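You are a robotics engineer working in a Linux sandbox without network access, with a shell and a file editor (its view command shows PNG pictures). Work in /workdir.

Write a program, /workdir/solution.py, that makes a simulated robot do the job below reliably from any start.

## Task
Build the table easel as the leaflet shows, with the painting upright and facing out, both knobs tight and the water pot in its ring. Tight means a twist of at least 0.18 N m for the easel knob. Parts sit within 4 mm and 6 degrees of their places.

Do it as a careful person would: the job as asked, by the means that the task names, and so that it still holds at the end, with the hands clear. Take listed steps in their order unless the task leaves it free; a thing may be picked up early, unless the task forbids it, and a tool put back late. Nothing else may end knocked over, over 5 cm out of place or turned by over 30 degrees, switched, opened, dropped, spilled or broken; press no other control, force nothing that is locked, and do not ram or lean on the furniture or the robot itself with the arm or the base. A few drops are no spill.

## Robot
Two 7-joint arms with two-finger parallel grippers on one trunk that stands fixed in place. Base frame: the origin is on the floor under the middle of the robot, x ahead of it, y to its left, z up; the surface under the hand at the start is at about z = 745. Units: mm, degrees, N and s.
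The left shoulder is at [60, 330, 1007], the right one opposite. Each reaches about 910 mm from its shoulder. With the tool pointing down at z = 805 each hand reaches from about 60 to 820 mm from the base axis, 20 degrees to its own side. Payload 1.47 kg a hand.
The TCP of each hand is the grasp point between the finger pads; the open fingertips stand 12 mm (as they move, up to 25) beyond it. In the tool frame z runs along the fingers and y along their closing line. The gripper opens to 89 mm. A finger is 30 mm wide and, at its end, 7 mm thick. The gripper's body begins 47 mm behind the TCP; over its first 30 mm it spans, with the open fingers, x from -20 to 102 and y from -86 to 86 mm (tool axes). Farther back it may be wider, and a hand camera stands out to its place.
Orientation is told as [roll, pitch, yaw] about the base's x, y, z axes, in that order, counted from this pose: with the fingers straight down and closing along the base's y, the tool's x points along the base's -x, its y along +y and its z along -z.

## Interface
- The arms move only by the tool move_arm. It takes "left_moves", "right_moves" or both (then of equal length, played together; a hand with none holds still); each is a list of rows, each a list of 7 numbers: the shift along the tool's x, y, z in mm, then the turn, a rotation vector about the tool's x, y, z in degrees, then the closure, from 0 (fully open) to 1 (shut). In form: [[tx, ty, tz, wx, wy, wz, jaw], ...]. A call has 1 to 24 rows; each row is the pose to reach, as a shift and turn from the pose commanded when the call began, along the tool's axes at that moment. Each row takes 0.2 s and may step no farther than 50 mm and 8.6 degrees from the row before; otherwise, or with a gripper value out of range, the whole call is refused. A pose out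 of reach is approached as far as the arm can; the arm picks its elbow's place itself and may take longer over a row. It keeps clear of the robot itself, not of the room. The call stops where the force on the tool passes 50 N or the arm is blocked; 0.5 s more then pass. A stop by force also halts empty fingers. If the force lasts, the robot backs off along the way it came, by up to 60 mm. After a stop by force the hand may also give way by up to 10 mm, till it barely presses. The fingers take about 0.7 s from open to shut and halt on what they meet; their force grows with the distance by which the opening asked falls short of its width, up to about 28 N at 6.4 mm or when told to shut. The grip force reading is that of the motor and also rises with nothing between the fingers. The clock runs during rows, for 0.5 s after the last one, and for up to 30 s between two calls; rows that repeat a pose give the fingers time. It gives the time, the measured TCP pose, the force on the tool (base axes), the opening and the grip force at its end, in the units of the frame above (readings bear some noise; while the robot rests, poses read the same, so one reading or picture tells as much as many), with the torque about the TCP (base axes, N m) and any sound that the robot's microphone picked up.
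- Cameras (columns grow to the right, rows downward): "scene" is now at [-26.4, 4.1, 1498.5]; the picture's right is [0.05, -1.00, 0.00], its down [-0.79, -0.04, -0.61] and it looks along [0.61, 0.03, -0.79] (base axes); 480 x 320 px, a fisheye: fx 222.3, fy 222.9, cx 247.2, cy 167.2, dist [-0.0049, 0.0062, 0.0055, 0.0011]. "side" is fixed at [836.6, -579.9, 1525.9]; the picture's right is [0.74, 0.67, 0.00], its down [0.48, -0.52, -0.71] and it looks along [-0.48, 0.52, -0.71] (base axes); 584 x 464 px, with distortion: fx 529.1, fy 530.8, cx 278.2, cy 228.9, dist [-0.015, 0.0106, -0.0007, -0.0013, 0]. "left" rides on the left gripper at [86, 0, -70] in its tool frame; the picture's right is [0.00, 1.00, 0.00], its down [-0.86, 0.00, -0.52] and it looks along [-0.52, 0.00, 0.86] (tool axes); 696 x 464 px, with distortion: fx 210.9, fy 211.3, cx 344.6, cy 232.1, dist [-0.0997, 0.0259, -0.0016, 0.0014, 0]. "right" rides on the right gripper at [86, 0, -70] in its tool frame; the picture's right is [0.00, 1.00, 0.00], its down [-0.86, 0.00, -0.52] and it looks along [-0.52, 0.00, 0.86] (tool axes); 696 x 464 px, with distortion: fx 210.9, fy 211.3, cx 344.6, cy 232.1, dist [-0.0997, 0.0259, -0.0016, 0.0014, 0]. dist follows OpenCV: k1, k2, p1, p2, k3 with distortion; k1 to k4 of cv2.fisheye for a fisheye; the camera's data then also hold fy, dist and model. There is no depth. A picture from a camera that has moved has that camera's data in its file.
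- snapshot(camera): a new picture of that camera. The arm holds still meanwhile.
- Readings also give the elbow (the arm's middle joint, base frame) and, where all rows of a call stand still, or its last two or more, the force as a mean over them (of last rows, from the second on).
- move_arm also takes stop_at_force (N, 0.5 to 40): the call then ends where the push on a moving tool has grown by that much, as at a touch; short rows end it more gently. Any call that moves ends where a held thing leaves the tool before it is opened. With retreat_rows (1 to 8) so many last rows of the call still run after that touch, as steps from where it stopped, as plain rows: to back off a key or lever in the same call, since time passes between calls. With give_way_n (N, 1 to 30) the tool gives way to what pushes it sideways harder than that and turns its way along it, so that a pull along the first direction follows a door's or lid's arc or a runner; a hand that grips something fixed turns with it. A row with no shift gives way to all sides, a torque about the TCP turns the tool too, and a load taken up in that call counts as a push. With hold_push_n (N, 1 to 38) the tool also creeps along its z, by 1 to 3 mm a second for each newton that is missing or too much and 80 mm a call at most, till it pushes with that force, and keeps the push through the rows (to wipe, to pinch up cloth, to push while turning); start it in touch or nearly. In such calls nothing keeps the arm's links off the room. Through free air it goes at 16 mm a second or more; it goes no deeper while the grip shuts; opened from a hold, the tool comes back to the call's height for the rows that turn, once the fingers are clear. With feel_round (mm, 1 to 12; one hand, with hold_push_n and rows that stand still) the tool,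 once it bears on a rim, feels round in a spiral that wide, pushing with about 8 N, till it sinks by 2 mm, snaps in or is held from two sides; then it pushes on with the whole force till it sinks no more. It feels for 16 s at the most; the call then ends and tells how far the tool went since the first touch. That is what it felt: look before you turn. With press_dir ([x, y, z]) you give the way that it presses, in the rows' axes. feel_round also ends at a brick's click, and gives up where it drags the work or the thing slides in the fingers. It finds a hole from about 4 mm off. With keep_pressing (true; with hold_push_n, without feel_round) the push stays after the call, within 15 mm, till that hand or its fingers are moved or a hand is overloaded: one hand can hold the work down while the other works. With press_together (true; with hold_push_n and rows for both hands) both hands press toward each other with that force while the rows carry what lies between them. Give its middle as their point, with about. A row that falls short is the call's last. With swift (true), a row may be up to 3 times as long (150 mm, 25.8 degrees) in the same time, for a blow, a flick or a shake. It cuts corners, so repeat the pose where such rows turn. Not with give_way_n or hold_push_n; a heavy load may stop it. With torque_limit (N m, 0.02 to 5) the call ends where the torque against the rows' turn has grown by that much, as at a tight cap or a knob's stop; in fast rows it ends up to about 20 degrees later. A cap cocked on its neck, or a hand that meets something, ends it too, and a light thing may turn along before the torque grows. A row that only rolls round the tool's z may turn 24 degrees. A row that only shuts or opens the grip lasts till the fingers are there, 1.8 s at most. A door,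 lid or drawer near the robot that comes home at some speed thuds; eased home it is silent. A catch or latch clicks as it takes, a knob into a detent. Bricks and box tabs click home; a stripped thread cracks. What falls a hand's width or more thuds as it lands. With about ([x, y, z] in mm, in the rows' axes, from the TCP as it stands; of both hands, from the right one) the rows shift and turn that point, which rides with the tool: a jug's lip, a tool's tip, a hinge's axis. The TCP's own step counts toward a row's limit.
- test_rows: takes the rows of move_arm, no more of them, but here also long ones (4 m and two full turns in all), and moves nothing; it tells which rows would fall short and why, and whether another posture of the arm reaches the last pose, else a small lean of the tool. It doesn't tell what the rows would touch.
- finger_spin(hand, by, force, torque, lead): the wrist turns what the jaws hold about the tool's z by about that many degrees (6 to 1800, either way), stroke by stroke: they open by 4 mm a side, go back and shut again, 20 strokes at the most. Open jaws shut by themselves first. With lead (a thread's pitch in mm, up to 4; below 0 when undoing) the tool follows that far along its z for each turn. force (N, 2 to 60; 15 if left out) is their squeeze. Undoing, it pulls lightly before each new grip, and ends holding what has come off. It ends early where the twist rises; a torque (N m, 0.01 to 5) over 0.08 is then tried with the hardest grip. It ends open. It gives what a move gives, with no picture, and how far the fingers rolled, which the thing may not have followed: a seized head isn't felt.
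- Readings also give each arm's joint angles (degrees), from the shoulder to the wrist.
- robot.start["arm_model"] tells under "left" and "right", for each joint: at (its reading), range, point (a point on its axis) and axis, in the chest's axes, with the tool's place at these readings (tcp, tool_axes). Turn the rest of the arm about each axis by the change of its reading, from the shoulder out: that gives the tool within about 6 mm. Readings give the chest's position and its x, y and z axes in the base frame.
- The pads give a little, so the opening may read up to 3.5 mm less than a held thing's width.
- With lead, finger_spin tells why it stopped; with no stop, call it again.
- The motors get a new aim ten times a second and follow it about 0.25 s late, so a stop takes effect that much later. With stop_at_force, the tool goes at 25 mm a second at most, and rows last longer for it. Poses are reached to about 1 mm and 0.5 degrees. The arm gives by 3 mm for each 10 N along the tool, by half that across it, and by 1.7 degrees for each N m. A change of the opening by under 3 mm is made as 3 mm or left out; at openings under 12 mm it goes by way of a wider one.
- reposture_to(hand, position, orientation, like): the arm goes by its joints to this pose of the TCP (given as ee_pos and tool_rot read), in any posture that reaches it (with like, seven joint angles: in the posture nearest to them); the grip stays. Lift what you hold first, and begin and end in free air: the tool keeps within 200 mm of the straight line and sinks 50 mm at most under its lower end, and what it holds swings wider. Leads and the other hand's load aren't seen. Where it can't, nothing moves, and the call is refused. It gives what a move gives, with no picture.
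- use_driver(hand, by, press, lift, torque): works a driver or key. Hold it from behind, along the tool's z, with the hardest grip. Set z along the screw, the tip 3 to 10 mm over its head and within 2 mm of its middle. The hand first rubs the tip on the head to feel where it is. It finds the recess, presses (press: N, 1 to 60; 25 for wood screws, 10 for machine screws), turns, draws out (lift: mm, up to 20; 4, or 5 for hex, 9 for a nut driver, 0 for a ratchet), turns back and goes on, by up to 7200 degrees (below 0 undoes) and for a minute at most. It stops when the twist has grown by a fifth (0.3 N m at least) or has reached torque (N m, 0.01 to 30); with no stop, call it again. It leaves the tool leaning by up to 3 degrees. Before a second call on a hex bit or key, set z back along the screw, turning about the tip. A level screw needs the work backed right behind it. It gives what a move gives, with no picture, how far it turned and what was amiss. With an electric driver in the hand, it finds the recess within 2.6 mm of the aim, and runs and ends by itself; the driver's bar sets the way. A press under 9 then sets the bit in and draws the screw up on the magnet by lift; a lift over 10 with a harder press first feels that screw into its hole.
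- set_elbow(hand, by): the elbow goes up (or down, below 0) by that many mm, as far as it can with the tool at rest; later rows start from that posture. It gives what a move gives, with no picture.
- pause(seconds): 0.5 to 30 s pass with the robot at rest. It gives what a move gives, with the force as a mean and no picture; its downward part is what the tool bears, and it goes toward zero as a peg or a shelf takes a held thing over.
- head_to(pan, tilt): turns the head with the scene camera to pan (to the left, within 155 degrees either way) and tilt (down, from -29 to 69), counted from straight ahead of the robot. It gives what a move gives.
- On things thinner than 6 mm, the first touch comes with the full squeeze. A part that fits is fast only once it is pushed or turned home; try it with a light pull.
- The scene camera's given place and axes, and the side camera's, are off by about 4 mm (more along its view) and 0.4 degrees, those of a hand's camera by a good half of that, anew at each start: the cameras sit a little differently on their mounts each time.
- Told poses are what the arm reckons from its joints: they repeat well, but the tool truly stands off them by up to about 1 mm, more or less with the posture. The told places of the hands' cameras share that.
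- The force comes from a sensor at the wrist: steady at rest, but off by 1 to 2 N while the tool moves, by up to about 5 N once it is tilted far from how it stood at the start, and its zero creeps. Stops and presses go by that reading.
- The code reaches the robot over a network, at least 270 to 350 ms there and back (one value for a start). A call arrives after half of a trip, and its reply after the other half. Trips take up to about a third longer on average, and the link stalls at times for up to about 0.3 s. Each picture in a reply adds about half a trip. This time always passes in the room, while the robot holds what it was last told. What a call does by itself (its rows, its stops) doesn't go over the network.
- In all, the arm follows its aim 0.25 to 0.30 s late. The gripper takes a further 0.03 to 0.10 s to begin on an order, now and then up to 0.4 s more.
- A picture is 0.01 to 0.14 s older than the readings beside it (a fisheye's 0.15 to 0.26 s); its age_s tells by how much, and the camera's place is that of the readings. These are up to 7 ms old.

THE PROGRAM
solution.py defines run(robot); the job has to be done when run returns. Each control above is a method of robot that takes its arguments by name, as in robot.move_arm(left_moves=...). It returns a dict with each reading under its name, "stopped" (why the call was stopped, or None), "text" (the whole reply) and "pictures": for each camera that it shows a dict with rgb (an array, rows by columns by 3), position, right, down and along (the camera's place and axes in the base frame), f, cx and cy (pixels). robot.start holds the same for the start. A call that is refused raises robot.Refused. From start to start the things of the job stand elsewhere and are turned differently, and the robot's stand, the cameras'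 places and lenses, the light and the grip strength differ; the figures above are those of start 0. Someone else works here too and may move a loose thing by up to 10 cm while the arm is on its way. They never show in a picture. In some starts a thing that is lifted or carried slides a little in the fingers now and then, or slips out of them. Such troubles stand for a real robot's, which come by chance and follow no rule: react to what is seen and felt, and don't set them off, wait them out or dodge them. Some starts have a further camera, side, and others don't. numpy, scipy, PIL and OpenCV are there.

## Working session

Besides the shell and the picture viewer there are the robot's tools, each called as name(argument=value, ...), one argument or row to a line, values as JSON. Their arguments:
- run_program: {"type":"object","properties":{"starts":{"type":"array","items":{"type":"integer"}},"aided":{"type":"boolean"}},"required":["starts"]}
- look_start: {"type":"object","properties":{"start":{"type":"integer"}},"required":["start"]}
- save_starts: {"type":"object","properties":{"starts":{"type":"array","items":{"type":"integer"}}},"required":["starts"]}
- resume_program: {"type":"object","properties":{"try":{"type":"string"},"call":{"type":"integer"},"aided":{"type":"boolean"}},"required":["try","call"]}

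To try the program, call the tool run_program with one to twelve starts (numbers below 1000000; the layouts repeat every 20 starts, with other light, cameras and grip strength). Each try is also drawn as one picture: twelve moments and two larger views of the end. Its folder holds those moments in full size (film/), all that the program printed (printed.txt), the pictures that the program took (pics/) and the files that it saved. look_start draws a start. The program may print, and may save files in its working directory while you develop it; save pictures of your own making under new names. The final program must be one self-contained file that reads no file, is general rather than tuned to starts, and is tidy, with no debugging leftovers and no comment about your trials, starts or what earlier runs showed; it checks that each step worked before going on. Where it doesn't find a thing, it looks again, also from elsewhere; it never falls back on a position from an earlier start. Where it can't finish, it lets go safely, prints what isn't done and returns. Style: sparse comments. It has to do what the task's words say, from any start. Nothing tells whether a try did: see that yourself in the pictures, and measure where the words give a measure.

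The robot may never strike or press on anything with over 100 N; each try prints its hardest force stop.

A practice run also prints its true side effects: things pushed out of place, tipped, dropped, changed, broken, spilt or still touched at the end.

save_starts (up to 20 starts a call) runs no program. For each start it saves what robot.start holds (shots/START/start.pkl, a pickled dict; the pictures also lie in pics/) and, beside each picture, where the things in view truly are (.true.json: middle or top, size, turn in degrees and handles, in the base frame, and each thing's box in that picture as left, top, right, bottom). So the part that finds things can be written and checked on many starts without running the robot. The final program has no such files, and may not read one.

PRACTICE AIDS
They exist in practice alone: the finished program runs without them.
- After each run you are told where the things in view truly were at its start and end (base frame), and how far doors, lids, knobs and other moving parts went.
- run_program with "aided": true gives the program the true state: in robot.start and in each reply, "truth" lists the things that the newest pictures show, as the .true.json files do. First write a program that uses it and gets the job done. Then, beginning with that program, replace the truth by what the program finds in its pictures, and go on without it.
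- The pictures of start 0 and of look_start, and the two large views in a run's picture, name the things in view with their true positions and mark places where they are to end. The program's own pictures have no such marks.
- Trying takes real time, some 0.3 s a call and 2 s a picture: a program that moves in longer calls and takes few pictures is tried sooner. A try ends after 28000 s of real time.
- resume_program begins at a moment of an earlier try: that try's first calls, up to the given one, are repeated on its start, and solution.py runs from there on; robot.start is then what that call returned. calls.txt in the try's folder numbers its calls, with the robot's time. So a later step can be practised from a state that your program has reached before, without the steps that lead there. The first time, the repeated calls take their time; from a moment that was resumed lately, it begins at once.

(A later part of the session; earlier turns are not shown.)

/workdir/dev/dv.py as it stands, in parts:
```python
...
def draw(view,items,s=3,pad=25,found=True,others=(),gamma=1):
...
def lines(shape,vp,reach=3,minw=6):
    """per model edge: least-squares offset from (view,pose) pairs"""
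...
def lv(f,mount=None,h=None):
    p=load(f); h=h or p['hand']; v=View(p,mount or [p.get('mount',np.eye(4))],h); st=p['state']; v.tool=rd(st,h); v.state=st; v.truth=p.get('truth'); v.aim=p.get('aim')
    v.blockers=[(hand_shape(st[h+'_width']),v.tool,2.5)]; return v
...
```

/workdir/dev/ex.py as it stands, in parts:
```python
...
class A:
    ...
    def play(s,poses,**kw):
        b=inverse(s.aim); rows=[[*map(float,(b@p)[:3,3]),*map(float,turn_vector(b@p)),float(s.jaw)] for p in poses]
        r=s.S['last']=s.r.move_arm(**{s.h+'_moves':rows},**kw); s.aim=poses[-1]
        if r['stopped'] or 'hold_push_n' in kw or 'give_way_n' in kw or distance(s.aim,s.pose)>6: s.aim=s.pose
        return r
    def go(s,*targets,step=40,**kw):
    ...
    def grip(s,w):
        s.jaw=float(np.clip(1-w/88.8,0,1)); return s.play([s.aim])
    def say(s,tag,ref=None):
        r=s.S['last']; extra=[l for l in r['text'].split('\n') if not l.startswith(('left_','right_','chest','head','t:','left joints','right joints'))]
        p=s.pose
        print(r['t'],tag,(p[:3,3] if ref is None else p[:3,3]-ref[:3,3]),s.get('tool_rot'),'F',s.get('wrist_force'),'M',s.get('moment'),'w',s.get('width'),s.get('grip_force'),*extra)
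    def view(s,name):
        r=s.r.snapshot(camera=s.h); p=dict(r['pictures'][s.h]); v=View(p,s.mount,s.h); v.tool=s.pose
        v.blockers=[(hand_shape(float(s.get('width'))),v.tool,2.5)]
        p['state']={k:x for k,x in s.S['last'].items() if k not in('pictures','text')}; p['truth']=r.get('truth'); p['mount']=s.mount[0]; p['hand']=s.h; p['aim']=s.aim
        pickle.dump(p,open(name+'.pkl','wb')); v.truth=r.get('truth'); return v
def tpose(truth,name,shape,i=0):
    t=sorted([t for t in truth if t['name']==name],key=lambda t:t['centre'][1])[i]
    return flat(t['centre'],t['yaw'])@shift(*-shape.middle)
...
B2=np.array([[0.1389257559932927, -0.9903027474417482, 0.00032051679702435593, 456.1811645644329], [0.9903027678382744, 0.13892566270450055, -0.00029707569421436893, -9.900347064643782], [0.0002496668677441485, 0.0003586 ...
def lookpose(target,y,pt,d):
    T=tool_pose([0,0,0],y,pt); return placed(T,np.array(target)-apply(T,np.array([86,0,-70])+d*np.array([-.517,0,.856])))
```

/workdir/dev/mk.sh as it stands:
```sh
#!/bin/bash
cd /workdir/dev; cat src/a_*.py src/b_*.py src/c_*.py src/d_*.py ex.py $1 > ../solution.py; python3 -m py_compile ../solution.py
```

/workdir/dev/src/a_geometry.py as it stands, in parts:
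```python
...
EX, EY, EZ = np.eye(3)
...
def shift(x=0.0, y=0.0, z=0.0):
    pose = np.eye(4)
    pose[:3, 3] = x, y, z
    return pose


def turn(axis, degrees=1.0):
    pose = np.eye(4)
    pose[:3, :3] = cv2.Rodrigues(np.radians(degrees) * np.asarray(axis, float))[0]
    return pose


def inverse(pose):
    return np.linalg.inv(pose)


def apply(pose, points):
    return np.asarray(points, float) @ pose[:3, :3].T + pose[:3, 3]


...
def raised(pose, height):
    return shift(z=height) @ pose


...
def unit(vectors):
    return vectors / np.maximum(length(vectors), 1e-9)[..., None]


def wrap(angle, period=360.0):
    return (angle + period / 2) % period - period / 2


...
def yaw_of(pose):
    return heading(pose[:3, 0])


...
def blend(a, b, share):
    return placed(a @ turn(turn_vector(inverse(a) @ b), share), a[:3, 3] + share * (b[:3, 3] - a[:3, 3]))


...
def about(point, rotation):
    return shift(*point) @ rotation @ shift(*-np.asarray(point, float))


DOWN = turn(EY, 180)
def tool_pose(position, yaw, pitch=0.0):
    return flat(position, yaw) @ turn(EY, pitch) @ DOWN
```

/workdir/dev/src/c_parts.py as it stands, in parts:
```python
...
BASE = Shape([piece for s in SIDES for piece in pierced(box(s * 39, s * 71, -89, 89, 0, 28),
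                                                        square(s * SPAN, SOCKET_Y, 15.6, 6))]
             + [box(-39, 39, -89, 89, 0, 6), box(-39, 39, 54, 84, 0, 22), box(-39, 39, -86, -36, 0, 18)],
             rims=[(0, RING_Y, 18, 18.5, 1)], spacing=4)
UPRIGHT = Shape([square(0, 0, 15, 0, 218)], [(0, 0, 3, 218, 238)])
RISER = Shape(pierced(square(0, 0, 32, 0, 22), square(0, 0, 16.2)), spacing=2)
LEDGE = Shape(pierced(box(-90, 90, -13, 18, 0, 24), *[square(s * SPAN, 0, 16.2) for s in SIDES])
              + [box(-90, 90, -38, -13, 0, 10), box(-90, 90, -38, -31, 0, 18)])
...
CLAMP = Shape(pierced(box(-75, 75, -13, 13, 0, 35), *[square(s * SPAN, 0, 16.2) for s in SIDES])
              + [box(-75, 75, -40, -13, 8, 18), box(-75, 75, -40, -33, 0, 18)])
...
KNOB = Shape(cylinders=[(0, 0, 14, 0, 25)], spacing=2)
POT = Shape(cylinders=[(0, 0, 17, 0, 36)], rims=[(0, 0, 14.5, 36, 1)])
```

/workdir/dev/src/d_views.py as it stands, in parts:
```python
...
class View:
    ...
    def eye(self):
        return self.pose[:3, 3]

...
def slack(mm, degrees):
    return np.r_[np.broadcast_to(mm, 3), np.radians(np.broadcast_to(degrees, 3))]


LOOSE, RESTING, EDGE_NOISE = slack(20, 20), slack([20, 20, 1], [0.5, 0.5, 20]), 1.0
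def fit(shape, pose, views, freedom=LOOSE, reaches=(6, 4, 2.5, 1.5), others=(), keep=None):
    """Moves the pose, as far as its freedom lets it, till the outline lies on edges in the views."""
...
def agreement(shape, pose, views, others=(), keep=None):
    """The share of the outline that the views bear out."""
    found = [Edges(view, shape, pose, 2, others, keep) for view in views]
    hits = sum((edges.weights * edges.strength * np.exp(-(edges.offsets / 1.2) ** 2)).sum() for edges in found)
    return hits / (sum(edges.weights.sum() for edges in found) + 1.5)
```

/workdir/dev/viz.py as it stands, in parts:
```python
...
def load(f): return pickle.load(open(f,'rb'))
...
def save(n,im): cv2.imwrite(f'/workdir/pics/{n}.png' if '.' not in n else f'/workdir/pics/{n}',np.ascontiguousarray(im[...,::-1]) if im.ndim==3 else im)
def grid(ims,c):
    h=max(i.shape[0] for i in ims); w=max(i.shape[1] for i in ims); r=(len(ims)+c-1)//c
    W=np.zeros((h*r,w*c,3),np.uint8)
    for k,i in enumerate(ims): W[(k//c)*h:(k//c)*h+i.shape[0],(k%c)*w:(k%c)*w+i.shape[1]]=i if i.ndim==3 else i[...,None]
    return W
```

```bash
cd /workdir/dev; cut -c1-135 ../runs/005_start2/printed.txt | head -26; python3 -c "
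from dv import *
D='../runs/005_start2/'
ims=[]
for n,z in [('r0',1.6),('r1',1.6),('r2',3)]:
    im=load(D+n+'.pkl')['rgb']; k=int(250/z); ims.append(cv2.resize(im[232-k:232+k,345-k:345+k],None,fx=z,fy=z,interpolation=cv2.INTER_CUBIC))
save('a.jpg',grid(ims,3))
"
```

```text
80.3 R [406.3  26.6 851.8] [  0.  -35.   21.7] F [0.2 0.  0.6] M [-0.01  0.07 -0.01] w 88.8 0.0
85.8 (0, 0) [ 0.27 -0.34 -7.11] [ 0.  -0.1 82.2] F [ 0.1  0.  -0.4] M [ 0.01  0.06 -0.01] w 14.8 22.6
90.3 (0.5, 0) [-0.03 -0.44 -6.81] [ 0.  -0.1 82.2] F [ 0.   0.1 -0.5] M [-0.01  0.01  0.  ] w 14.8 23.1
94.8 (1, 0) [-0.23 -1.04 -6.81] [ 0.  -0.1 82.2] F [ 0.1  0.3 -0.4] M [-0.04  0.01  0.  ] w 14.8 22.8
99.2 (1.5, 0) [-0.13 -1.64 -6.41] [ 0.  -0.1 82.2] F [ 0.1  0.  -0.5] M [0.01 0.01 0.  ] w 14.8 22.1
103.7 (2.5, 0) [-0.43 -2.24 -6.51] [ 0.  -0.2 82.2] F [-0.1  0.2 -0.4] M [ 0.   -0.02  0.  ] w 14.8 22.2
107.9 (-0.5, 0) [ 1.07  0.06 -0.21] [ 0.  -0.1 82.2] F [0.2 0.1 0.2] M [-0.03  0.01  0.  ] w 14.8 23.0 stopped in row 5 (left hand): th
112.0 (-1, 0) [-0.53  1.16 -0.21] [ 0.  -0.1 81.7] F [0.1 0.  0.1] M [0.01 0.02 0.  ] w 14.8 23.0 stopped in row 6 (left hand): the for
116.5 (-1.5, 0) [-0.23  0.96 -5.41] [ 0.1  0.2 82.2] F [-0.1 -0.5 -0.3] M [-0.09  0.04  0.  ] w 14.8 23.0
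121.0 (-2.5, 0) [ 0.37  2.76 -5.71] [ 0.   0.1 82.2] F [ 0.2 -0.3 -0.5] M [-0.06  0.05  0.01] w 14.8 23.2
125.2 (0, 0.5) [-0.53  0.16 -0.21] [ 0.   0.  82.2] F [0.3 0.  0.4] M [-0.01  0.03  0.01] w 14.8 23.0 stopped in row 6 (left hand): the
129.4 (0, 1) [-1.53  0.16 -0.41] [ 0.   0.  82.2] F [0.2 0.1 0.2] M [-0.01  0.02  0.  ] w 14.8 22.6 stopped in row 6 (left hand): the f
133.6 (0, 1.5) [-1.23  0.06 -0.41] [ 0.   0.  81.7] F [0.1 0.1 0.3] M [-0.01  0.01  0.  ] w 14.8 22.8 stopped in row 6 (left hand): the
137.8 (0, 2.5) [-1.83 -0.04 -0.11] [ 0.   0.1 82.2] F [0.4 0.  0.2] M [-0.03  0.01  0.01] w 14.8 23.3 stopped in row 6 (left hand): the
142.0 (0, -0.5) [ 0.07  0.26 -0.31] [ 0.   0.  82.2] F [0.3 0.1 0.3] M [-0.02  0.03  0.  ] w 14.8 22.9 stopped in row 6 (left hand): th
146.2 (0, -1) [ 1.37 -0.04 -0.21] [ 0.   0.1 81.7] F [0.3 0.  0.3] M [-0.01  0.02  0.  ] w 14.8 23.5 stopped in row 6 (left hand): the 
150.6 (0, -1.5) [ 1.37 -0.24 -0.41] [ 0.   0.1 82.2] F [ 0.5 -0.1  0.3] M [0.   0.04 0.  ] w 14.8 23.1 stopped in row 6 (left hand): th
154.8 (0, -2.5) [ 2.07 -0.64 -0.21] [ 0.1  0.1 81.7] F [0.3 0.  0.3] M [-0.03  0.05  0.  ] w 14.8 23.0 stopped in row 6 (left hand): th
160.7 down [  0.07   0.06 -22.51] [-0.1 -0.1 82.2] F [0.2 0.2 0.2] M [-0.04  0.1   0.01] w 14.8 23.2 stopped in row 12 (left hand): the
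162.4 down2 [  1.27  -0.74 -22.51] [-0.1  0.  82.1] F [-1.5  1.1 11. ] M [ 0.09  0.32 -0.01] w 14.8 22.8
163.5 rel [  0.77  -0.64 -22.61] [-0.1  0.  82.1] F [-0.5  0.5  6.3] M [0.   0.23 0.01] w 14.8 23.2
165.6 pull [  0.07  -0.24 -20.71] [-0.1 -0.2 82.1] F [ 0.   0.1 -0.5] M [-0.02  0.1   0.  ] w 14.8 22.8
167.6 down3 [  0.37  -0.74 -22.51] [ 0.  -0.1 82. ] F [0.  0.1 0. ] M [-0.01  0.1   0.01] w 14.8 22.6 stopped in row 5 (left hand): the
168.9 open [  0.17   0.66 -22.71] [ 0.  -0.1 82. ] F [ 0.3  0.2 -0.1] M [-0.02  0.05  0.01] w 40.0 0.0
[{'name': 'easel base', 'centre': [456.0, -10.0, 759.0], 'size': [142.0, 178.0, 28.0], 'yaw': 82.0, 'tilt': 0, 'foot_top_z': [745.0, 77
```

View /workdir/pics/a.jpg

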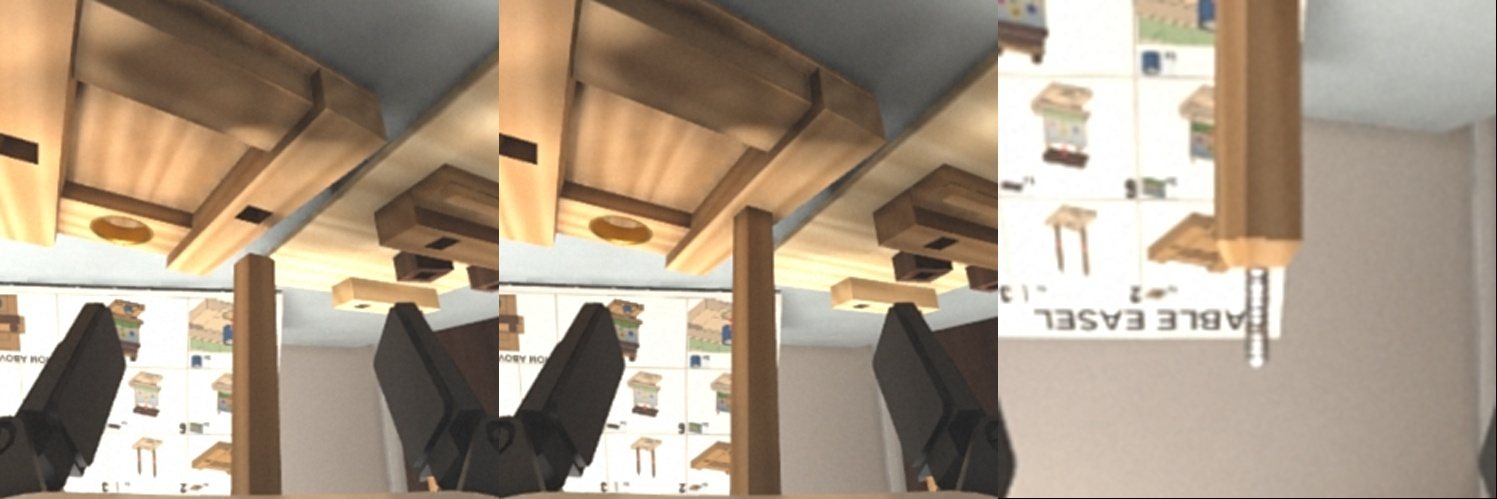

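```bash
cd /workdir/dev
python3 - <<'E'
s=open('ex.py').read()
s=s.replace("""r=s.S['last']=s.r.move_arm(**{s.h+'_moves':rows},**kw); s.aim=poses[-1]
        if r['stopped'] or""","""a=s.aim; r=s.S['last']=s.r.move_arm(**{s.h+'_moves':rows},**kw); s.aim=poses[-1]
        if r['stopped'] and "row's line" in r['stopped']:
            d=s.aim[:3,3]-a[:3,3]; s.aim=blend(a,s.aim,(s.pose-a)[:3,3]@d/(d@d))
        elif r['stopped'] or""")
s=s.replace("*extra)","*[e[:230] for e in extra if 'as much as was asked' not in e],'TOUCH' if 'as much as was asked' in r['text'] else '')")
open('ex.py','w').write(s)
E
cat > e3.py <<'E'
def run(robot):
    S={'last':robot.pause(seconds=.5)}; L=A(robot,'left',S); R=A(robot,'right',S); base=B2; L.mount[0]=M2
    t=tool_pose(apply(base,[55,14,28+200]),yaw_of(base)); L.aim=raised(t,5)
    def bs(n):
        v=L.view(n); P=fit(BASE,base,[v],others=[(UPRIGHT,v.tool@shift(0,0,200)@DOWN)]); U=fit(UPRIGHT,v.tool@shift(0,0,200)@DOWN,[v],slack([3,3,.1],[1,1,.1])); print('   base',P[:2,3],round(yaw_of(P),2),'tip',apply(inverse(P),U[:3,3])-[55,14,28],'inhand',(inverse(v.tool)@U)[:3,3])
    for d in [(0,0),(1,1),(-1,1),(1,-1),(-1,-1),(2,0),(0,-2)]:
        q=t@shift(*d,0); c=apply(q,[7.5,7.5,200]); u=q[:3,:3]@unit(np.array([1.,1,0]))
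        def at(a,off,z): return shift(*(u*off+EZ*z))@about(c,turn(np.cross(EZ,u),a))@q
        L.go(raised(q,15)); bs('x')
        L.go(at(9,-3,3)); L.go(at(9,-3,-4),step=1.5,stop_at_force=2); L.say(('tilt',d)); z=apply(L.aim,[7.5,7.5,200])[2]-c[2]
        L.go(at(9,0,z),at(9,2.2,z),at(6,2.2,z),at(3,2.2,z),at(1,2.2,z),at(0,2,z)); L.say(round(z,1),t)
        L.go(at(0,1,-7),step=1.5,stop_at_force=3); L.say('   res',t)
        L.go(raised(L.aim,15))
    for d in [(1,1),(-2,1),(0,-2),(3,0)]:
        q=t@shift(*d,0)
        L.go(raised(q,15)); bs('x')
        L.go(raised(q,4)); L.go(raised(q,-6),step=1.5,stop_at_force=2.5); L.say(d,t)
        L.play([L.aim]*2,hold_push_n=4,feel_round=4); L.say('feel',t)
        L.go(raised(L.aim,30),step=10)
    L.go(raised(t,15)); bs('x')
E
./mk.sh e3.py
```

```text
(no output)
```

resume_program(
  try="004_start2",
  call=64,
)

```text
start 2: the program ran to its end; ended at 236 s after 76 calls; force stops 0; side effects: ea post1 is still touched; picture: runs/006_start2/film.png
truly, at the start (base frame, mm): easel base middle [456.0, -10.0, 759.0], turned 82.0 degrees; easel upright middle [575.0, 290.0, 872.0], turned -90.0 degrees; riser block middle [482.0, 300.0, 764.0], turned 89.0 degrees; easel upright middle [575.0, 220.0, 872.0], turned -90.0 degrees; riser block middle [485.0, 209.0, 764.0], turned 16.0 degrees; canvas ledge middle [422.0, 220.0, 765.0], turned -90.0 degrees; flower painting middle [570.0, -260.0, 813.0], turned -90.0 degrees; clamp bar middle [425.0, -333.0, 767.0], turned -90.0 degrees; head rail middle [340.0, 220.0, 766.0], turned -90.0 degrees; blue water pot middle [322.0, -204.0, 771.0], turned 132.0 degrees; easel knob middle [489.0, -417.0, 757.0], turned 159.0 degrees; easel knob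 middle [329.0, -427.0, 757.0], turned 77.0 degrees; easel parts board middle [460.0, 220.0, 761.0], turned -90.0 degrees; easel fittings board middle [460.0, -260.0, 758.0], turned -90.0 degrees; easel leaflet middle [798.0, -7.0, 878.0], turned -72.0 degrees
truly, at the end (base frame, mm): easel base middle [457.0, -10.0, 759.0], turned 82.0 degrees; easel upright middle [575.0, 290.0, 872.0], turned -90.0 degrees; riser block middle [482.0, 300.0, 764.0], turned 89.0 degrees; easel upright middle [450.0, 47.0, 910.0], turned -97.0 degrees; riser block middle [485.0, 209.0, 764.0], turned 16.0 degrees; canvas ledge middle [422.0, 220.0, 765.0], turned -90.0 degrees; flower painting middle [570.0, -260.0, 813.0], turned -90.0 degrees; clamp bar middle [425.0, -333.0, 767.0], turned -90.0 degrees; head rail middle [340.0, 220.0, 766.0], turned -90.0 degrees; blue water pot middle [322.0, -204.0, 771.0], turned 132.0 degrees; easel knob middle [489.0, -417.0, 757.0], turned 159.0 degrees; easel knob middle [329.0, -427.0, 757.0], turned 77.0 degrees; easel parts board middle [460.0, 220.0, 761.0], turned -90.0 degrees; easel fittings board middle [460.0, -260.0, 758.0], turned -90.0 degrees; easel leaflet middle [798.0, -7.0, 878.0], turned -72.0 degrees
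inhand [  0.04  -0.22 200.  ]
130.9 ('tilt', (2, 0)) [426.9  26.8 970.6] [-6.4 -6.4 82.5] F [0.3 0.3 0.4] M [0.05 0.04 0.01] w 14.8 22.9 TOUCH
133.0 -1.7 [-1.73 -3.74 -1.91] [ 0.   0.2 82.1] F [ 0.   0.2 -0.4] M [-0.02 -0.01  0.  ] w 14.8 22.9 
134.7    res [-0.93 -3.24 -6.51] [ 0.   0.2 82. ] F [ 0.1  0.  -0.4] M [-0.03  0.08  0.01] w 14.8 22.8 
   base [455.97 -10.02] 82.03 tip [-0.08 -2.   14.74] inhand [ -0.56   0.06 200.  ]
140.9 ('tilt', (0, -2)) [429.3  28.4 970.3] [-6.7 -6.5 82.4] F [ 0.5 -0.1  0.2] M [0.   0.06 0.01] w 14.8 23.0 TOUCH
143.0 -2.0 [ 0.07 -2.34 -1.51] [-0.1  0.  81.9] F [-0.2 -0.2 -0.4] M [-0.06  0.14  0.01] w 14.8 22.9 
144.4    res [ 0.27 -1.94 -1.61] [-0.1 -0.2 81.9] F [-0.2  0.2 -0.2] M [0.05 0.11 0.  ] w 14.8 23.4 TOUCH
   base [455.84  -9.76] 82.02 tip [ 0.82 -0.23 15.04] inhand [ -1.34   0.51 200.  ]
150.6 (1, 1) [-0.93 -1.04 -6.31] [-0.2 -0.1 81.9] F [ 0.4  0.  -0.4] M [0.01 0.08 0.01] w 14.8 22.9 
169.9 feel [ -0.63  -0.14 -23.81] [-0.1  0.  82.6] F [ 0.5 -0.1  4. ] M [-0.06  0.05  0.01] w 14.8 22.8 the left tool went since the first touch: [0.1, 0.8, -1.5] 
   base [456.14 -10.32] 82.38 tip [ 3.57 -0.48 13.07] inhand [ -0.14  -0.25 200.  ]
176.1 (-2, 1) [-0.73  2.16 -1.61] [ 0.  -0.1 82. ] F [0.5 0.2 0.3] M [-0.04  0.06  0.01] w 14.8 22.4 TOUCH
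188.2 feel [  3.27  -0.14 -24.11] [ 1.1 -0.5 82.2] F [0.4 0.1 0.3] M [-0.04  0.05  0.01] w 14.8 23.0 the left tool went since the first touch: [3.7, -1.9, -22.5] stopped in row 2 (left hand): it sank and bears again, or is held from two sides; the commanded pose is now the measured one 
   base [456.37 -10.03] 82.28 tip [-0.4  -0.97 14.72] inhand [  1.39  -0.46 200.  ]
194.9 (0, -2) [ 2.37 -0.24 -2.51] [ 0.4  0.  82.2] F [0.3 0.2 0.2] M [-0.03  0.05  0.  ] w 14.8 22.7 TOUCH
208.5 feel [ -1.33   0.46 -25.11] [-0.3 -0.2 82. ] F [ 0.3 -0.1  0.6] M [0.01 0.03 0.  ] w 14.8 23.1 the left tool went since the first touch: [-4.1, 0.8, -22.7] stopped in row 2 (left hand): it sank and bears again, or is held from two sides; the commanded pose is now the measured one 
   base [456.21 -10.25] 82.26 tip [-4.05 -0.5  14.53] inhand [  1.33  -0.05 200.  ]
215.2 (3, 0) [-0.03 -3.24 -3.51] [ 0.   0.1 82. ] F [0.4 0.2 0.2] M [-0.04  0.05  0.01] w 14.8 22.6 TOUCH
232.7 feel [ 0.67 -2.04 -4.71] [ 0.   0.3 81.6] F [-0.2 -0.3  2.4] M [-0.1   0.09  0.01] w 14.8 22.4 the left tool went since the first touch: [0.2, 1.1, -1.5] 
   base [455.95  -9.99] 82.29 tip [ 0.95 -0.16 13.86] inhand [ -0.03   0.72 200.  ]
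```

```bash
cd /workdir/dev; cut -c1-135 ../runs/006_start2/printed.txt | head -32
```

```text
   base [455.84  -9.92] 82.05 tip [ 1.33 -1.   14.12] inhand [ -0.72   0.01 200.  ]
80.8 ('tilt', (0, 0)) [427.3  29.  970.6] [-6.3 -6.1 82.4] F [0.  0.  0.3] M [0.   0.03 0.  ] w 14.8 22.3 TOUCH
82.9 -1.7 [-1.33 -1.44 -1.81] [ 0.  0. 82.] F [-0.1 -0.1 -0.5] M [ 0.01 -0.02  0.  ] w 14.8 23.3 
84.5    res [-0.73 -0.64 -6.91] [ 0.   0.1 82. ] F [ 0.  -0.4 -0.2] M [-0.02  0.05  0.  ] w 14.8 23.0 
   base [455.84  -9.83] 82.0 tip [-1.28 -0.24 15.57] inhand [ -0.4    0.02 200.  ]
90.8 ('tilt', (1, 1)) [426.8  28.  970.5] [-6.5 -6.2 82.4] F [ 0.  -0.1  0.2] M [0.01 0.   0.  ] w 14.8 23.0 TOUCH
92.9 -1.8 [-2.23 -2.44 -1.31] [-0.1  0.  82. ] F [ 0.1  0.1 -0.4] M [-0.01  0.    0.  ] w 14.8 23.0 
94.6    res [-1.93 -1.84 -7.21] [-0.2  0.  82. ] F [ 0.2 -0.2 -0.2] M [-0.06 -0.1   0.  ] w 14.8 23.0 
   base [455.96  -9.68] 82.03 tip [ 2.78 -0.29 15.26] inhand [ -1.78  -0.25 200.  ]
100.9 ('tilt', (-1, 1)) [426.9  29.7 970.4] [-6.5 -6.2 82.4] F [ 0.1 -0.2  0.2] M [-0.02 -0.03 -0.01] w 14.8 22.9 TOUCH
103.0 -1.9 [-1.83 -0.74 -1.21] [ 0.1  0.1 81.9] F [ 0.1 -0.2  0. ] M [-0.05 -0.02  0.  ] w 14.8 23.0 
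104.7    res [-1.33  0.36 -6.61] [ 0.   0.  81.9] F [ 0.6 -0.2 -0.3] M [-0.04 -0.05  0.  ] w 14.8 22.6 
   base [455.85  -9.74] 82.08 tip [-0.93 -1.74 14.81] inhand [ -0.59  -0.5  200.  ]
111.0 ('tilt', (1, -1)) [428.4  27.5 970.8] [-6.4 -6.3 82.2] F [0.2 0.1 0.3] M [-0.01  0.   -0.01] w 14.8 23.0 TOUCH
113.1 -1.5 [-0.93 -2.94 -1.61] [-0.1  0.  81.9] F [-0.5 -0.2  0.2] M [-0.04  0.12 -0.01] w 14.8 22.7 
114.8    res [ 0.07 -2.04 -7.01] [ 0.   0.1 81.9] F [-0.8 -0.2 -0.6] M [-0.06  0.21  0.01] w 14.8 22.9 
   base [456.16  -9.64] 82.01 tip [ 2.52 -2.44 14.52] inhand [ -1.28   0.14 200.  ]
121.0 ('tilt', (-1, -1)) [428.5  29.2 970.6] [-6.6 -6.3 82.3] F [ 0.2 -0.1  0.3] M [0.   0.02 0.01] w 14.8 22.8 TOUCH
123.1 -1.7 [-0.53 -1.04 -1.51] [ 0.  -0.1 82.1] F [ 0.  -0.6  0.2] M [-0.07  0.03  0.  ] w 14.8 22.9 
124.8    res [ 0.07 -0.34 -7.11] [ 0.  -0.2 82. ] F [ 0.1 -0.2 -0.5] M [0.01 0.08 0.01] w 14.8 22.3 
   base [456.02  -9.93] 82.03 tip [-1.21 -0.57 15.05] inhand [  0.04  -0.22 200.  ]
130.9 ('tilt', (2, 0)) [426.9  26.8 970.6] [-6.4 -6.4 82.5] F [0.3 0.3 0.4] M [0.05 0.04 0.01] w 14.8 22.9 TOUCH
133.0 -1.7 [-1.73 -3.74 -1.91] [ 0.   0.2 82.1] F [ 0.   0.2 -0.4] M [-0.02 -0.01  0.  ] w 14.8 22.9 
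134.7    res [-0.93 -3.24 -6.51] [ 0.   0.2 82. ] F [ 0.1  0.  -0.4] M [-0.03  0.08  0.01] w 14.8 22.8 
   base [455.97 -10.02] 82.03 tip [-0.08 -2.   14.74] inhand [ -0.56   0.06 200.  ]
140.9 ('tilt', (0, -2)) [429.3  28.4 970.3] [-6.7 -6.5 82.4] F [ 0.5 -0.1  0.2] M [0.   0.06 0.01] w 14.8 23.0 TOUCH
143.0 -2.0 [ 0.07 -2.34 -1.51] [-0.1  0.  81.9] F [-0.2 -0.2 -0.4] M [-0.06  0.14  0.01] w 14.8 22.9 
144.4    res [ 0.27 -1.94 -1.61] [-0.1 -0.2 81.9] F [-0.2  0.2 -0.2] M [0.05 0.11 0.  ] w 14.8 23.4 TOUCH
   base [455.84  -9.76] 82.02 tip [ 0.82 -0.23 15.04] inhand [ -1.34   0.51 200.  ]
150.6 (1, 1) [-0.93 -1.04 -6.31] [-0.2 -0.1 81.9] F [ 0.4  0.  -0.4] M [0.01 0.08 0.01] w 14.8 22.9 
169.9 feel [ -0.63  -0.14 -23.81] [-0.1  0.  82.6] F [ 0.5 -0.1  4. ] M [-0.06  0.05  0.01] w 14.8 22.8 the left tool went since the fi
   base [456.14 -10.32] 82.38 tip [ 3.57 -0.48 13.07] inhand [ -0.14  -0.25 200.  ]
```

```bash
cd /workdir/dev
cat > e4.py <<'E'
def run(robot):
    S={'last':robot.pause(seconds=.5)}; L=A(robot,'left',S); R=A(robot,'right',S); base=B2; L.mount[0]=M2
    T=robot.snapshot(camera='scene')['truth']; T=robot.snapshot(camera='side')['truth']; print([t['name'] for t in T])
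    def tr(*names):
        print('   TRUTH',[(t['name'][-7:],t['centre'],t['yaw'],t['tilt']) for t in robot.snapshot(camera='side')['truth'] if t['name'].endswith(names)])
    def post(side):
        q=tool_pose(apply(base,[55*side,14,28+200]),yaw_of(base)); c=apply(q,[7.5,7.5,200]); u=q[:3,:3]@unit(np.array([1.,1,0]))
        def at(a,off,z): return shift(*(u*off+EZ*z))@about(c,turn(np.cross(EZ,u),a))@q
        for i in range(4):
            L.go(at(9,-3.5,3)); L.go(at(9,-3.5,-4),step=1.5,stop_at_force=2); z=apply(L.aim,[7.5,7.5,200])[2]-c[2]
            L.go(at(9,0,z),at(9,2.5,z),at(6,2.5,z),at(3,2.5,z),at(1,2.5,z),at(0,2.2,z))
            if not L.go(at(0,1,-7),step=1.5,stop_at_force=3)['stopped']: break
            L.go(raised(L.aim,6))
        L.go(at(0,0,-26),step=3,stop_at_force=5); L.say(('post',i),q); L.grip(45); L.go(raised(L.aim,80))
    L.aim=raised(tool_pose(apply(base,[55,14,28+200]),yaw_of(base)),5)
    L.go(tool_pose(apply(base,[-55,14,28+210]),yaw_of(base)))
    post(-1)
    g=tool_pose([575,290,953],90); L.go(raised(g,75),g); L.grip(0); L.go(raised(g,60),step=15); L.go(tool_pose(apply(base,[55,14,28+240]),yaw_of(base))); post(1)
    L.grip(88)
    for i,(y,pt,d) in enumerate([(20,0,170),(90,0,170),(170,0,170)]):
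        L.go(lookpose(apply(base,[0,14,235]),y,pt,d)); L.view(f'posts{i}')
    for k,side in ((0,-1),(1,1)):
        P=tpose(T,'riser block',RISER,k); g=tool_pose(apply(P,[0,0,28]),90+wrap(yaw_of(P)-90,90)); 
        L.go(raised(g,260)); L.jaw=.4; L.go(raised(g,60)); v=L.view(f'ris{k}'); P=fit(RISER,P,[v],RESTING); g=tool_pose(apply(P,[0,0,28]),90+wrap(yaw_of(P)-90,90))
        if k==0:
            for i,y in enumerate((60,130)): L.go(lookpose(apply(P,[0,0,11]),y,10,150)); L.view(f'risx{i}')
            L.go(raised(g,60))
        L.go(g,step=15); L.grip(0); L.say('riser',g); L.go(raised(g,260)); L.view(f'rish{k}')
        t=tool_pose(apply(base,[55*side,14,244+28]),yaw_of(base)); L.go(raised(t,20),raised(t,4)); L.view(f'riso{k}')
        L.go(raised(t,-62),step=5,stop_at_force=4); L.say('on',t); L.view(f'risd{k}'); L.grip(50); L.say('drop'); L.go(raised(t,20)); L.say('after'); tr('block','upright','base')
    P=tpose(T,'canvas ledge',LEDGE); L.jaw=0
    L.go(tool_pose([420,220,1040],90))
    for i,(y,pt,d) in enumerate([(90,0,190),(90,-30,200),(40,0,180),(10,-20,170),(20,25,170),(130,0,180)]):
        L.go(lookpose(apply(P,[0,-10,12]),y,pt,d)); L.view(f'led{i}')
    L.go(tool_pose([400,220,1060],90))
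    R.go(tool_pose([400,-250,1060],-60)); P=tpose(T,'clamp bar',CLAMP)
    for i,(y,pt,d) in enumerate([(-90,0,190),(-90,-30,190),(-45,0,180),(-10,-25,170),(-20,25,170),(-135,0,180),(-200,0,190),(-270,0,190),(-270,-40,190)]):
        R.go(lookpose(apply(P,[0,-13,18]),y,pt,d)); R.view(f'cla{i}')
    P=tpose(T,'easel knob',KNOB,0)
    for i,(y,pt,d) in enumerate([(-270,0,150),(-270,-35,150),(-200,25,150)]):
        R.go(lookpose(apply(P,[0,0,12]),y,pt,d)); R.view(f'kna{i}')
    P=tpose(T,'easel knob',KNOB,1); R.go(raised(R.aim,50))
    for i,(y,pt,d) in enumerate([(-200,0,170),(-270,0,150),(-300,-35,150)]):
        R.go(lookpose(apply(P,[0,0,12]),y,pt,d)); R.view(f'knb{i}')
    R.go(tool_pose([400,-300,950],-180)); P=tpose(T,'blue water pot',POT)
    for i,(y,pt,d) in enumerate([(-180,20,170),(-110,-25,160)]):
        R.go(lookpose(apply(P,[0,0,18]),y,pt,d)); R.view(f'pot{i}')
    R.go(tool_pose([400,-300,1060],-90))
E
./mk.sh e4.py
```

```text
(no output)
```

resume_program(
  try="004_start2",
  call=64,
  aided=true,
)

```text
start 2: the program ran to its end; ended at 259 s after 114 calls; force stops 0; side effects: none; picture: runs/007_start2/film.png
truly, at the start (base frame, mm): easel base middle [456.0, -10.0, 759.0], turned 82.0 degrees; easel upright middle [575.0, 290.0, 872.0], turned -90.0 degrees; riser block middle [482.0, 300.0, 764.0], turned 89.0 degrees; easel upright middle [575.0, 220.0, 872.0], turned -90.0 degrees; riser block middle [485.0, 209.0, 764.0], turned 16.0 degrees; canvas ledge middle [422.0, 220.0, 765.0], turned -90.0 degrees; flower painting middle [570.0, -260.0, 813.0], turned -90.0 degrees; clamp bar middle [425.0, -333.0, 767.0], turned -90.0 degrees; head rail middle [340.0, 220.0, 766.0], turned -90.0 degrees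; blue water pot middle [322.0, -204.0, 771.0], turned 132.0 degrees; easel knob middle [489.0, -417.0, 757.0], turned 159.0 degrees; easel knob middle [329.0, -427.0, 757.0], turned 77.0 degrees; easel parts board middle [460.0, 220.0, 761.0], turned -90.0 degrees; easel fittings board middle [460.0, -260.0, 758.0], turned -90.0 degrees; easel leaflet middle [798.0, -7.0, 878.0], turned -72.0 degrees
truly, at the end (base frame, mm): easel base middle [456.0, -10.0, 759.0], turned 82.0 degrees; easel upright middle [450.0, 47.0, 870.0], turned -98.0 degrees; riser block middle [450.0, 46.0, 784.0], turned 82.0 degrees; easel upright middle [435.0, -63.0, 870.0], turned -98.0 degrees; riser block middle [435.0, -62.0, 784.0], turned -8.0 degrees; canvas ledge middle [417.0, 217.0, 765.0], turned -88.0 degrees; flower painting middle [570.0, -260.0, 813.0], turned -90.0 degrees; clamp bar middle [425.0, -333.0, 767.0], turned -90.0 degrees; head rail middle [340.0, 220.0, 766.0], turned -90.0 degrees; blue water pot middle [322.0, -204.0, 771.0], turned 132.0 degrees; easel knob middle [489.0, -417.0, 757.0], turned 159.0 degrees; easel knob middle [329.0, -427.0, 757.0], turned 77.0 degrees; easel parts board middle [460.0, 220.0, 761.0], turned -90.0 degrees; easel fittings board middle [460.0, -260.0, 758.0], turned -90.0 degrees
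['easel base', 'easel upright', 'riser block', 'easel upright', 'riser block', 'canvas ledge', 'flower painting', 'clamp bar', 'head rail', 'blue water pot', 'easel knob', 'easel knob', 'easel parts board', 'easel fittings board', 'easel leaflet']
87.7 ('post', 0) [  0.15  -1.11 -22.08] [ 0.1  0.  82. ] F [-0.1  0.1  0.3] M [-0.05  0.04  0.  ] w 14.8 22.5 TOUCH
109.2 ('post', 0) [ -0.03  -0.34 -22.01] [-0.1  0.1 81.9] F [-0.2  0.1  0.3] M [-0.03  0.04  0.  ] w 14.8 22.5 TOUCH
140.7 riser [-0.08 -0.15  0.2 ] [  0.    0.1 105.6] F [0.2 0.1 0. ] M [-0.02  0.03  0.  ] w 32.0 23.0 
150.4 on [  0.34  -0.7  -61.68] [-0.2  0.  82.1] F [ 0.4  0.  -0.1] M [0.01 0.06 0.01] w 32.0 22.9 
152.2 drop [435.2 -63.1 955.8] [-0.2  0.  82.1] F [0.4 0.1 0. ] M [-0.01  0.06  0.01] w 50.4 0.1 
153.8 after [ 434.7  -63.1 1036.9] [-0.2  0.  82.1] F [ 0.2  0.1 -0.2] M [-0.01  0.03  0.  ] w 50.4 0.0 
   TRUTH [('el base', [456.0, -10.0, 759.0], 82.0, 0), ('upright', [450.0, 47.0, 870.0], -98.0, 0), ('r block', [482.0, 300.0, 764.0], 89.0, 0), ('upright', [435.0, -63.0, 870.0], -98.0, 0), ('r block', [435.0, -62.0, 784.0], -8.0, 0)]
163.5 riser [ 4.29 -1.17  6.96] [-0.7  0.2 89. ] F [ 1.3  0.1 12.5] M [-0.03  0.1   0.01] w 32.0 21.6 
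173.8 on [  1.15   1.07 -62.81] [-0.4 -0.1 82.1] F [ 0.3  0.2 -0.2] M [-0.03  0.06  0.  ] w 32.0 21.1 
175.6 drop [451.1  47.5 954.7] [-0.4 -0.1 82.1] F [0.3 0.2 0. ] M [-0.03  0.05  0.  ] w 50.0 0.0 heard: thud 
177.1 after [ 450.4   47.4 1036.5] [-0.4 -0.1 82.1] F [ 0.5  0.2 -0.2] M [-0.03  0.08  0.01] w 50.0 0.0 
   TRUTH [('el base', [456.0, -10.0, 759.0], 82.0, 0), ('upright', [450.0, 46.0, 870.0], -98.0, 0), ('r block', [450.0, 46.0, 784.0], 82.0, 0), ('upright', [435.0, -63.0, 870.0], -98.0, 0), ('r block', [435.0, -62.0, 784.0], -8.0, 0)]
```

```bash
cd /workdir/dev
cat > t3.py <<'E'
from dv import *
D='../runs/007_start2/'
ims=[]
def do(pre,n,name,S,k=0,show=(),T0=np.eye(4),ln=True,fr=LOOSE):
    V=[lv(D+f'{pre}{i}.pkl') for i in range(n)]
    P0=tpose(V[0].truth,name,S,k)@about(S.middle,T0); vp=[(v,fit(S,P0,[v],fr,(8,6,4,2.5,1.5))) for v in V]
    print(name,[round(float(agreement(S,P,[v])),2) for v,P in vp])
    if ln: lines(S,vp,4,15)
    for i in show: ims.append(draw(vp[i][0],[(S,vp[i][1])],470,8,gamma=.6))
do('led',6,'canvas ledge',LEDGE,show=(1,3),fr=slack([5,5,.3],[.1,.1,3]))
do('cla',9,'clamp bar',CLAMP,show=(0,1,3,4,7,8),T0=turn(EX,-8))
do('kna',3,'easel knob',KNOB,0,(0,1),ln=False,fr=RESTING)
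do('knb',3,'easel knob',KNOB,1,(1,2),ln=False,fr=RESTING)
do('pot',2,'blue water pot',POT,0,(0,1),ln=False,fr=RESTING)
do('risx',2,'riser block',RISER,0,(0,),fr=RESTING)
v=lv(D+'riso0.pkl'); ims.append(draw(v,[(RISER,v.tool@shift(0,0,28)@DOWN)],470,30,gamma=.6))
save('a.jpg',grid(ims,4))
E
python3 t3.py
```

```text
canvas ledge [0.73, 0.69, 0.75, 0.56, 0.75, 0.75]
x [None, -13.0, 10.0] -> [None, -13.6, 12.1] n 97 res 0.09
x [None, -13.0, 24.0] -> [None, -12.9, 23.7] n 180 res 0.19
x [None, -31.0, 18.0] -> [None, -30.8, 19.3] n 209 res 0.18
x [None, -38.0, 0.0] -> [None, -38.2, 0.4] n 90 res 0.08
x [None, -38.0, 18.0] -> [None, -37.9, 19.6] n 187 res 0.25
x [None, -8.1, 24.0] -> [None, -8.1, 23.9] n 23 res 0.22
x [None, 18.0, 0.0] -> [None, 18.0, -0.0] n 50 res 0.06
x [None, 18.0, 24.0] -> [None, 18.1, 23.7] n 206 res 0.13
x [None, 8.1, 24.0] -> [None, 8.2, 23.7] n 24 res 0.16
y [-46.9, None, 24.0] -> [-46.9, None, 24.3] n 20 res 0.06
y [-63.1, None, 24.0] -> [-63.4, None, 23.7] n 20 res 0.11
y [-90.0, None, 10.0] -> [-90.3, None, 11.7] n 16 res 0.1
y [-90.0, None, 24.0] -> [-90.2, None, 24.0] n 27 res 0.13
y [46.9, None, 24.0] -> [46.8, None, 24.0] n 14 res 0.12
y [63.1, None, 24.0] -> [63.3, None, 23.8] n 15 res 0.13
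y [90.0, None, 10.0] -> [90.0, None, 12.1] n 12 res 0.21
y [90.0, None, 24.0] -> [90.1, None, 24.0] n 24 res 0.19
clamp bar [0.71, 0.69, 0.79, 0.8, 0.82, 0.68, 0.59, 0.8, 0.75]
x [None, -13.0, 18.0] -> [None, -13.4, 18.9] n 162 res 0.16
x [None, -13.0, 35.0] -> [None, -12.9, 34.5] n 200 res 0.14
x [None, -40.0, 0.0] -> [None, -39.9, -0.3] n 87 res 0.15
x [None, -40.0, 18.0] -> [None, -39.9, 18.1] n 237 res 0.12
x [None, -8.1, 35.0] -> [None, -8.3, 35.0] n 42 res 0.13
x [None, 13.0, 0.0] -> [None, 13.0, 5.4] n 39 res 0.22
x [None, 13.0, 35.0] -> [None, 13.0, 35.0] n 292 res 0.09
x [None, 8.1, 35.0] -> [None, 8.3, 35.0] n 36 res 0.16
y [-46.9, None, 35.0] -> [-47.0, None, 35.1] n 19 res 0.15
y [-63.1, None, 35.0] -> [-63.3, None, 35.1] n 17 res 0.13
y [-75.0, None, 18.0] -> [-75.1, None, 18.2] n 44 res 0.15
y [-75.0, None, 35.0] -> [-75.0, None, 34.9] n 46 res 0.1
y [46.9, None, 35.0] -> [47.0, None, 35.1] n 24 res 0.16
y [63.1, None, 35.0] -> [63.3, None, 35.0] n 23 res 0.17
y [75.0, None, 18.0] -> [75.0, None, 18.3] n 49 res 0.16
y [75.0, None, 35.0] -> [75.1, None, 34.8] n 46 res 0.08
z [-75.0, 13.0, None] -> [-75.6, 12.7, None] n 15 res 0.15
z [75.0, 13.0, None] -> [75.3, 13.0, None] n 11 res 0.31
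easel knob [0.19, 0.32, 0.36]
easel knob [0.23, 0.19, 0.36]
blue water pot [0.81, 0.56]
riser block [0.78, 0.79]
x [None, -16.0, 0.0] -> [None, -15.9, -0.3] n 24 res 0.07
x [None, -16.0, 22.0] -> [None, -16.1, 23.3] n 11 res 0.33
x [None, 16.0, 22.0] -> [None, 16.0, 21.8] n 25 res 0.04
y [-16.0, None, 22.0] -> [-15.8, None, 22.5] n 16 res 0.11
y [16.0, None, 22.0] -> [15.7, None, 22.5] n 13 res 0.08
```

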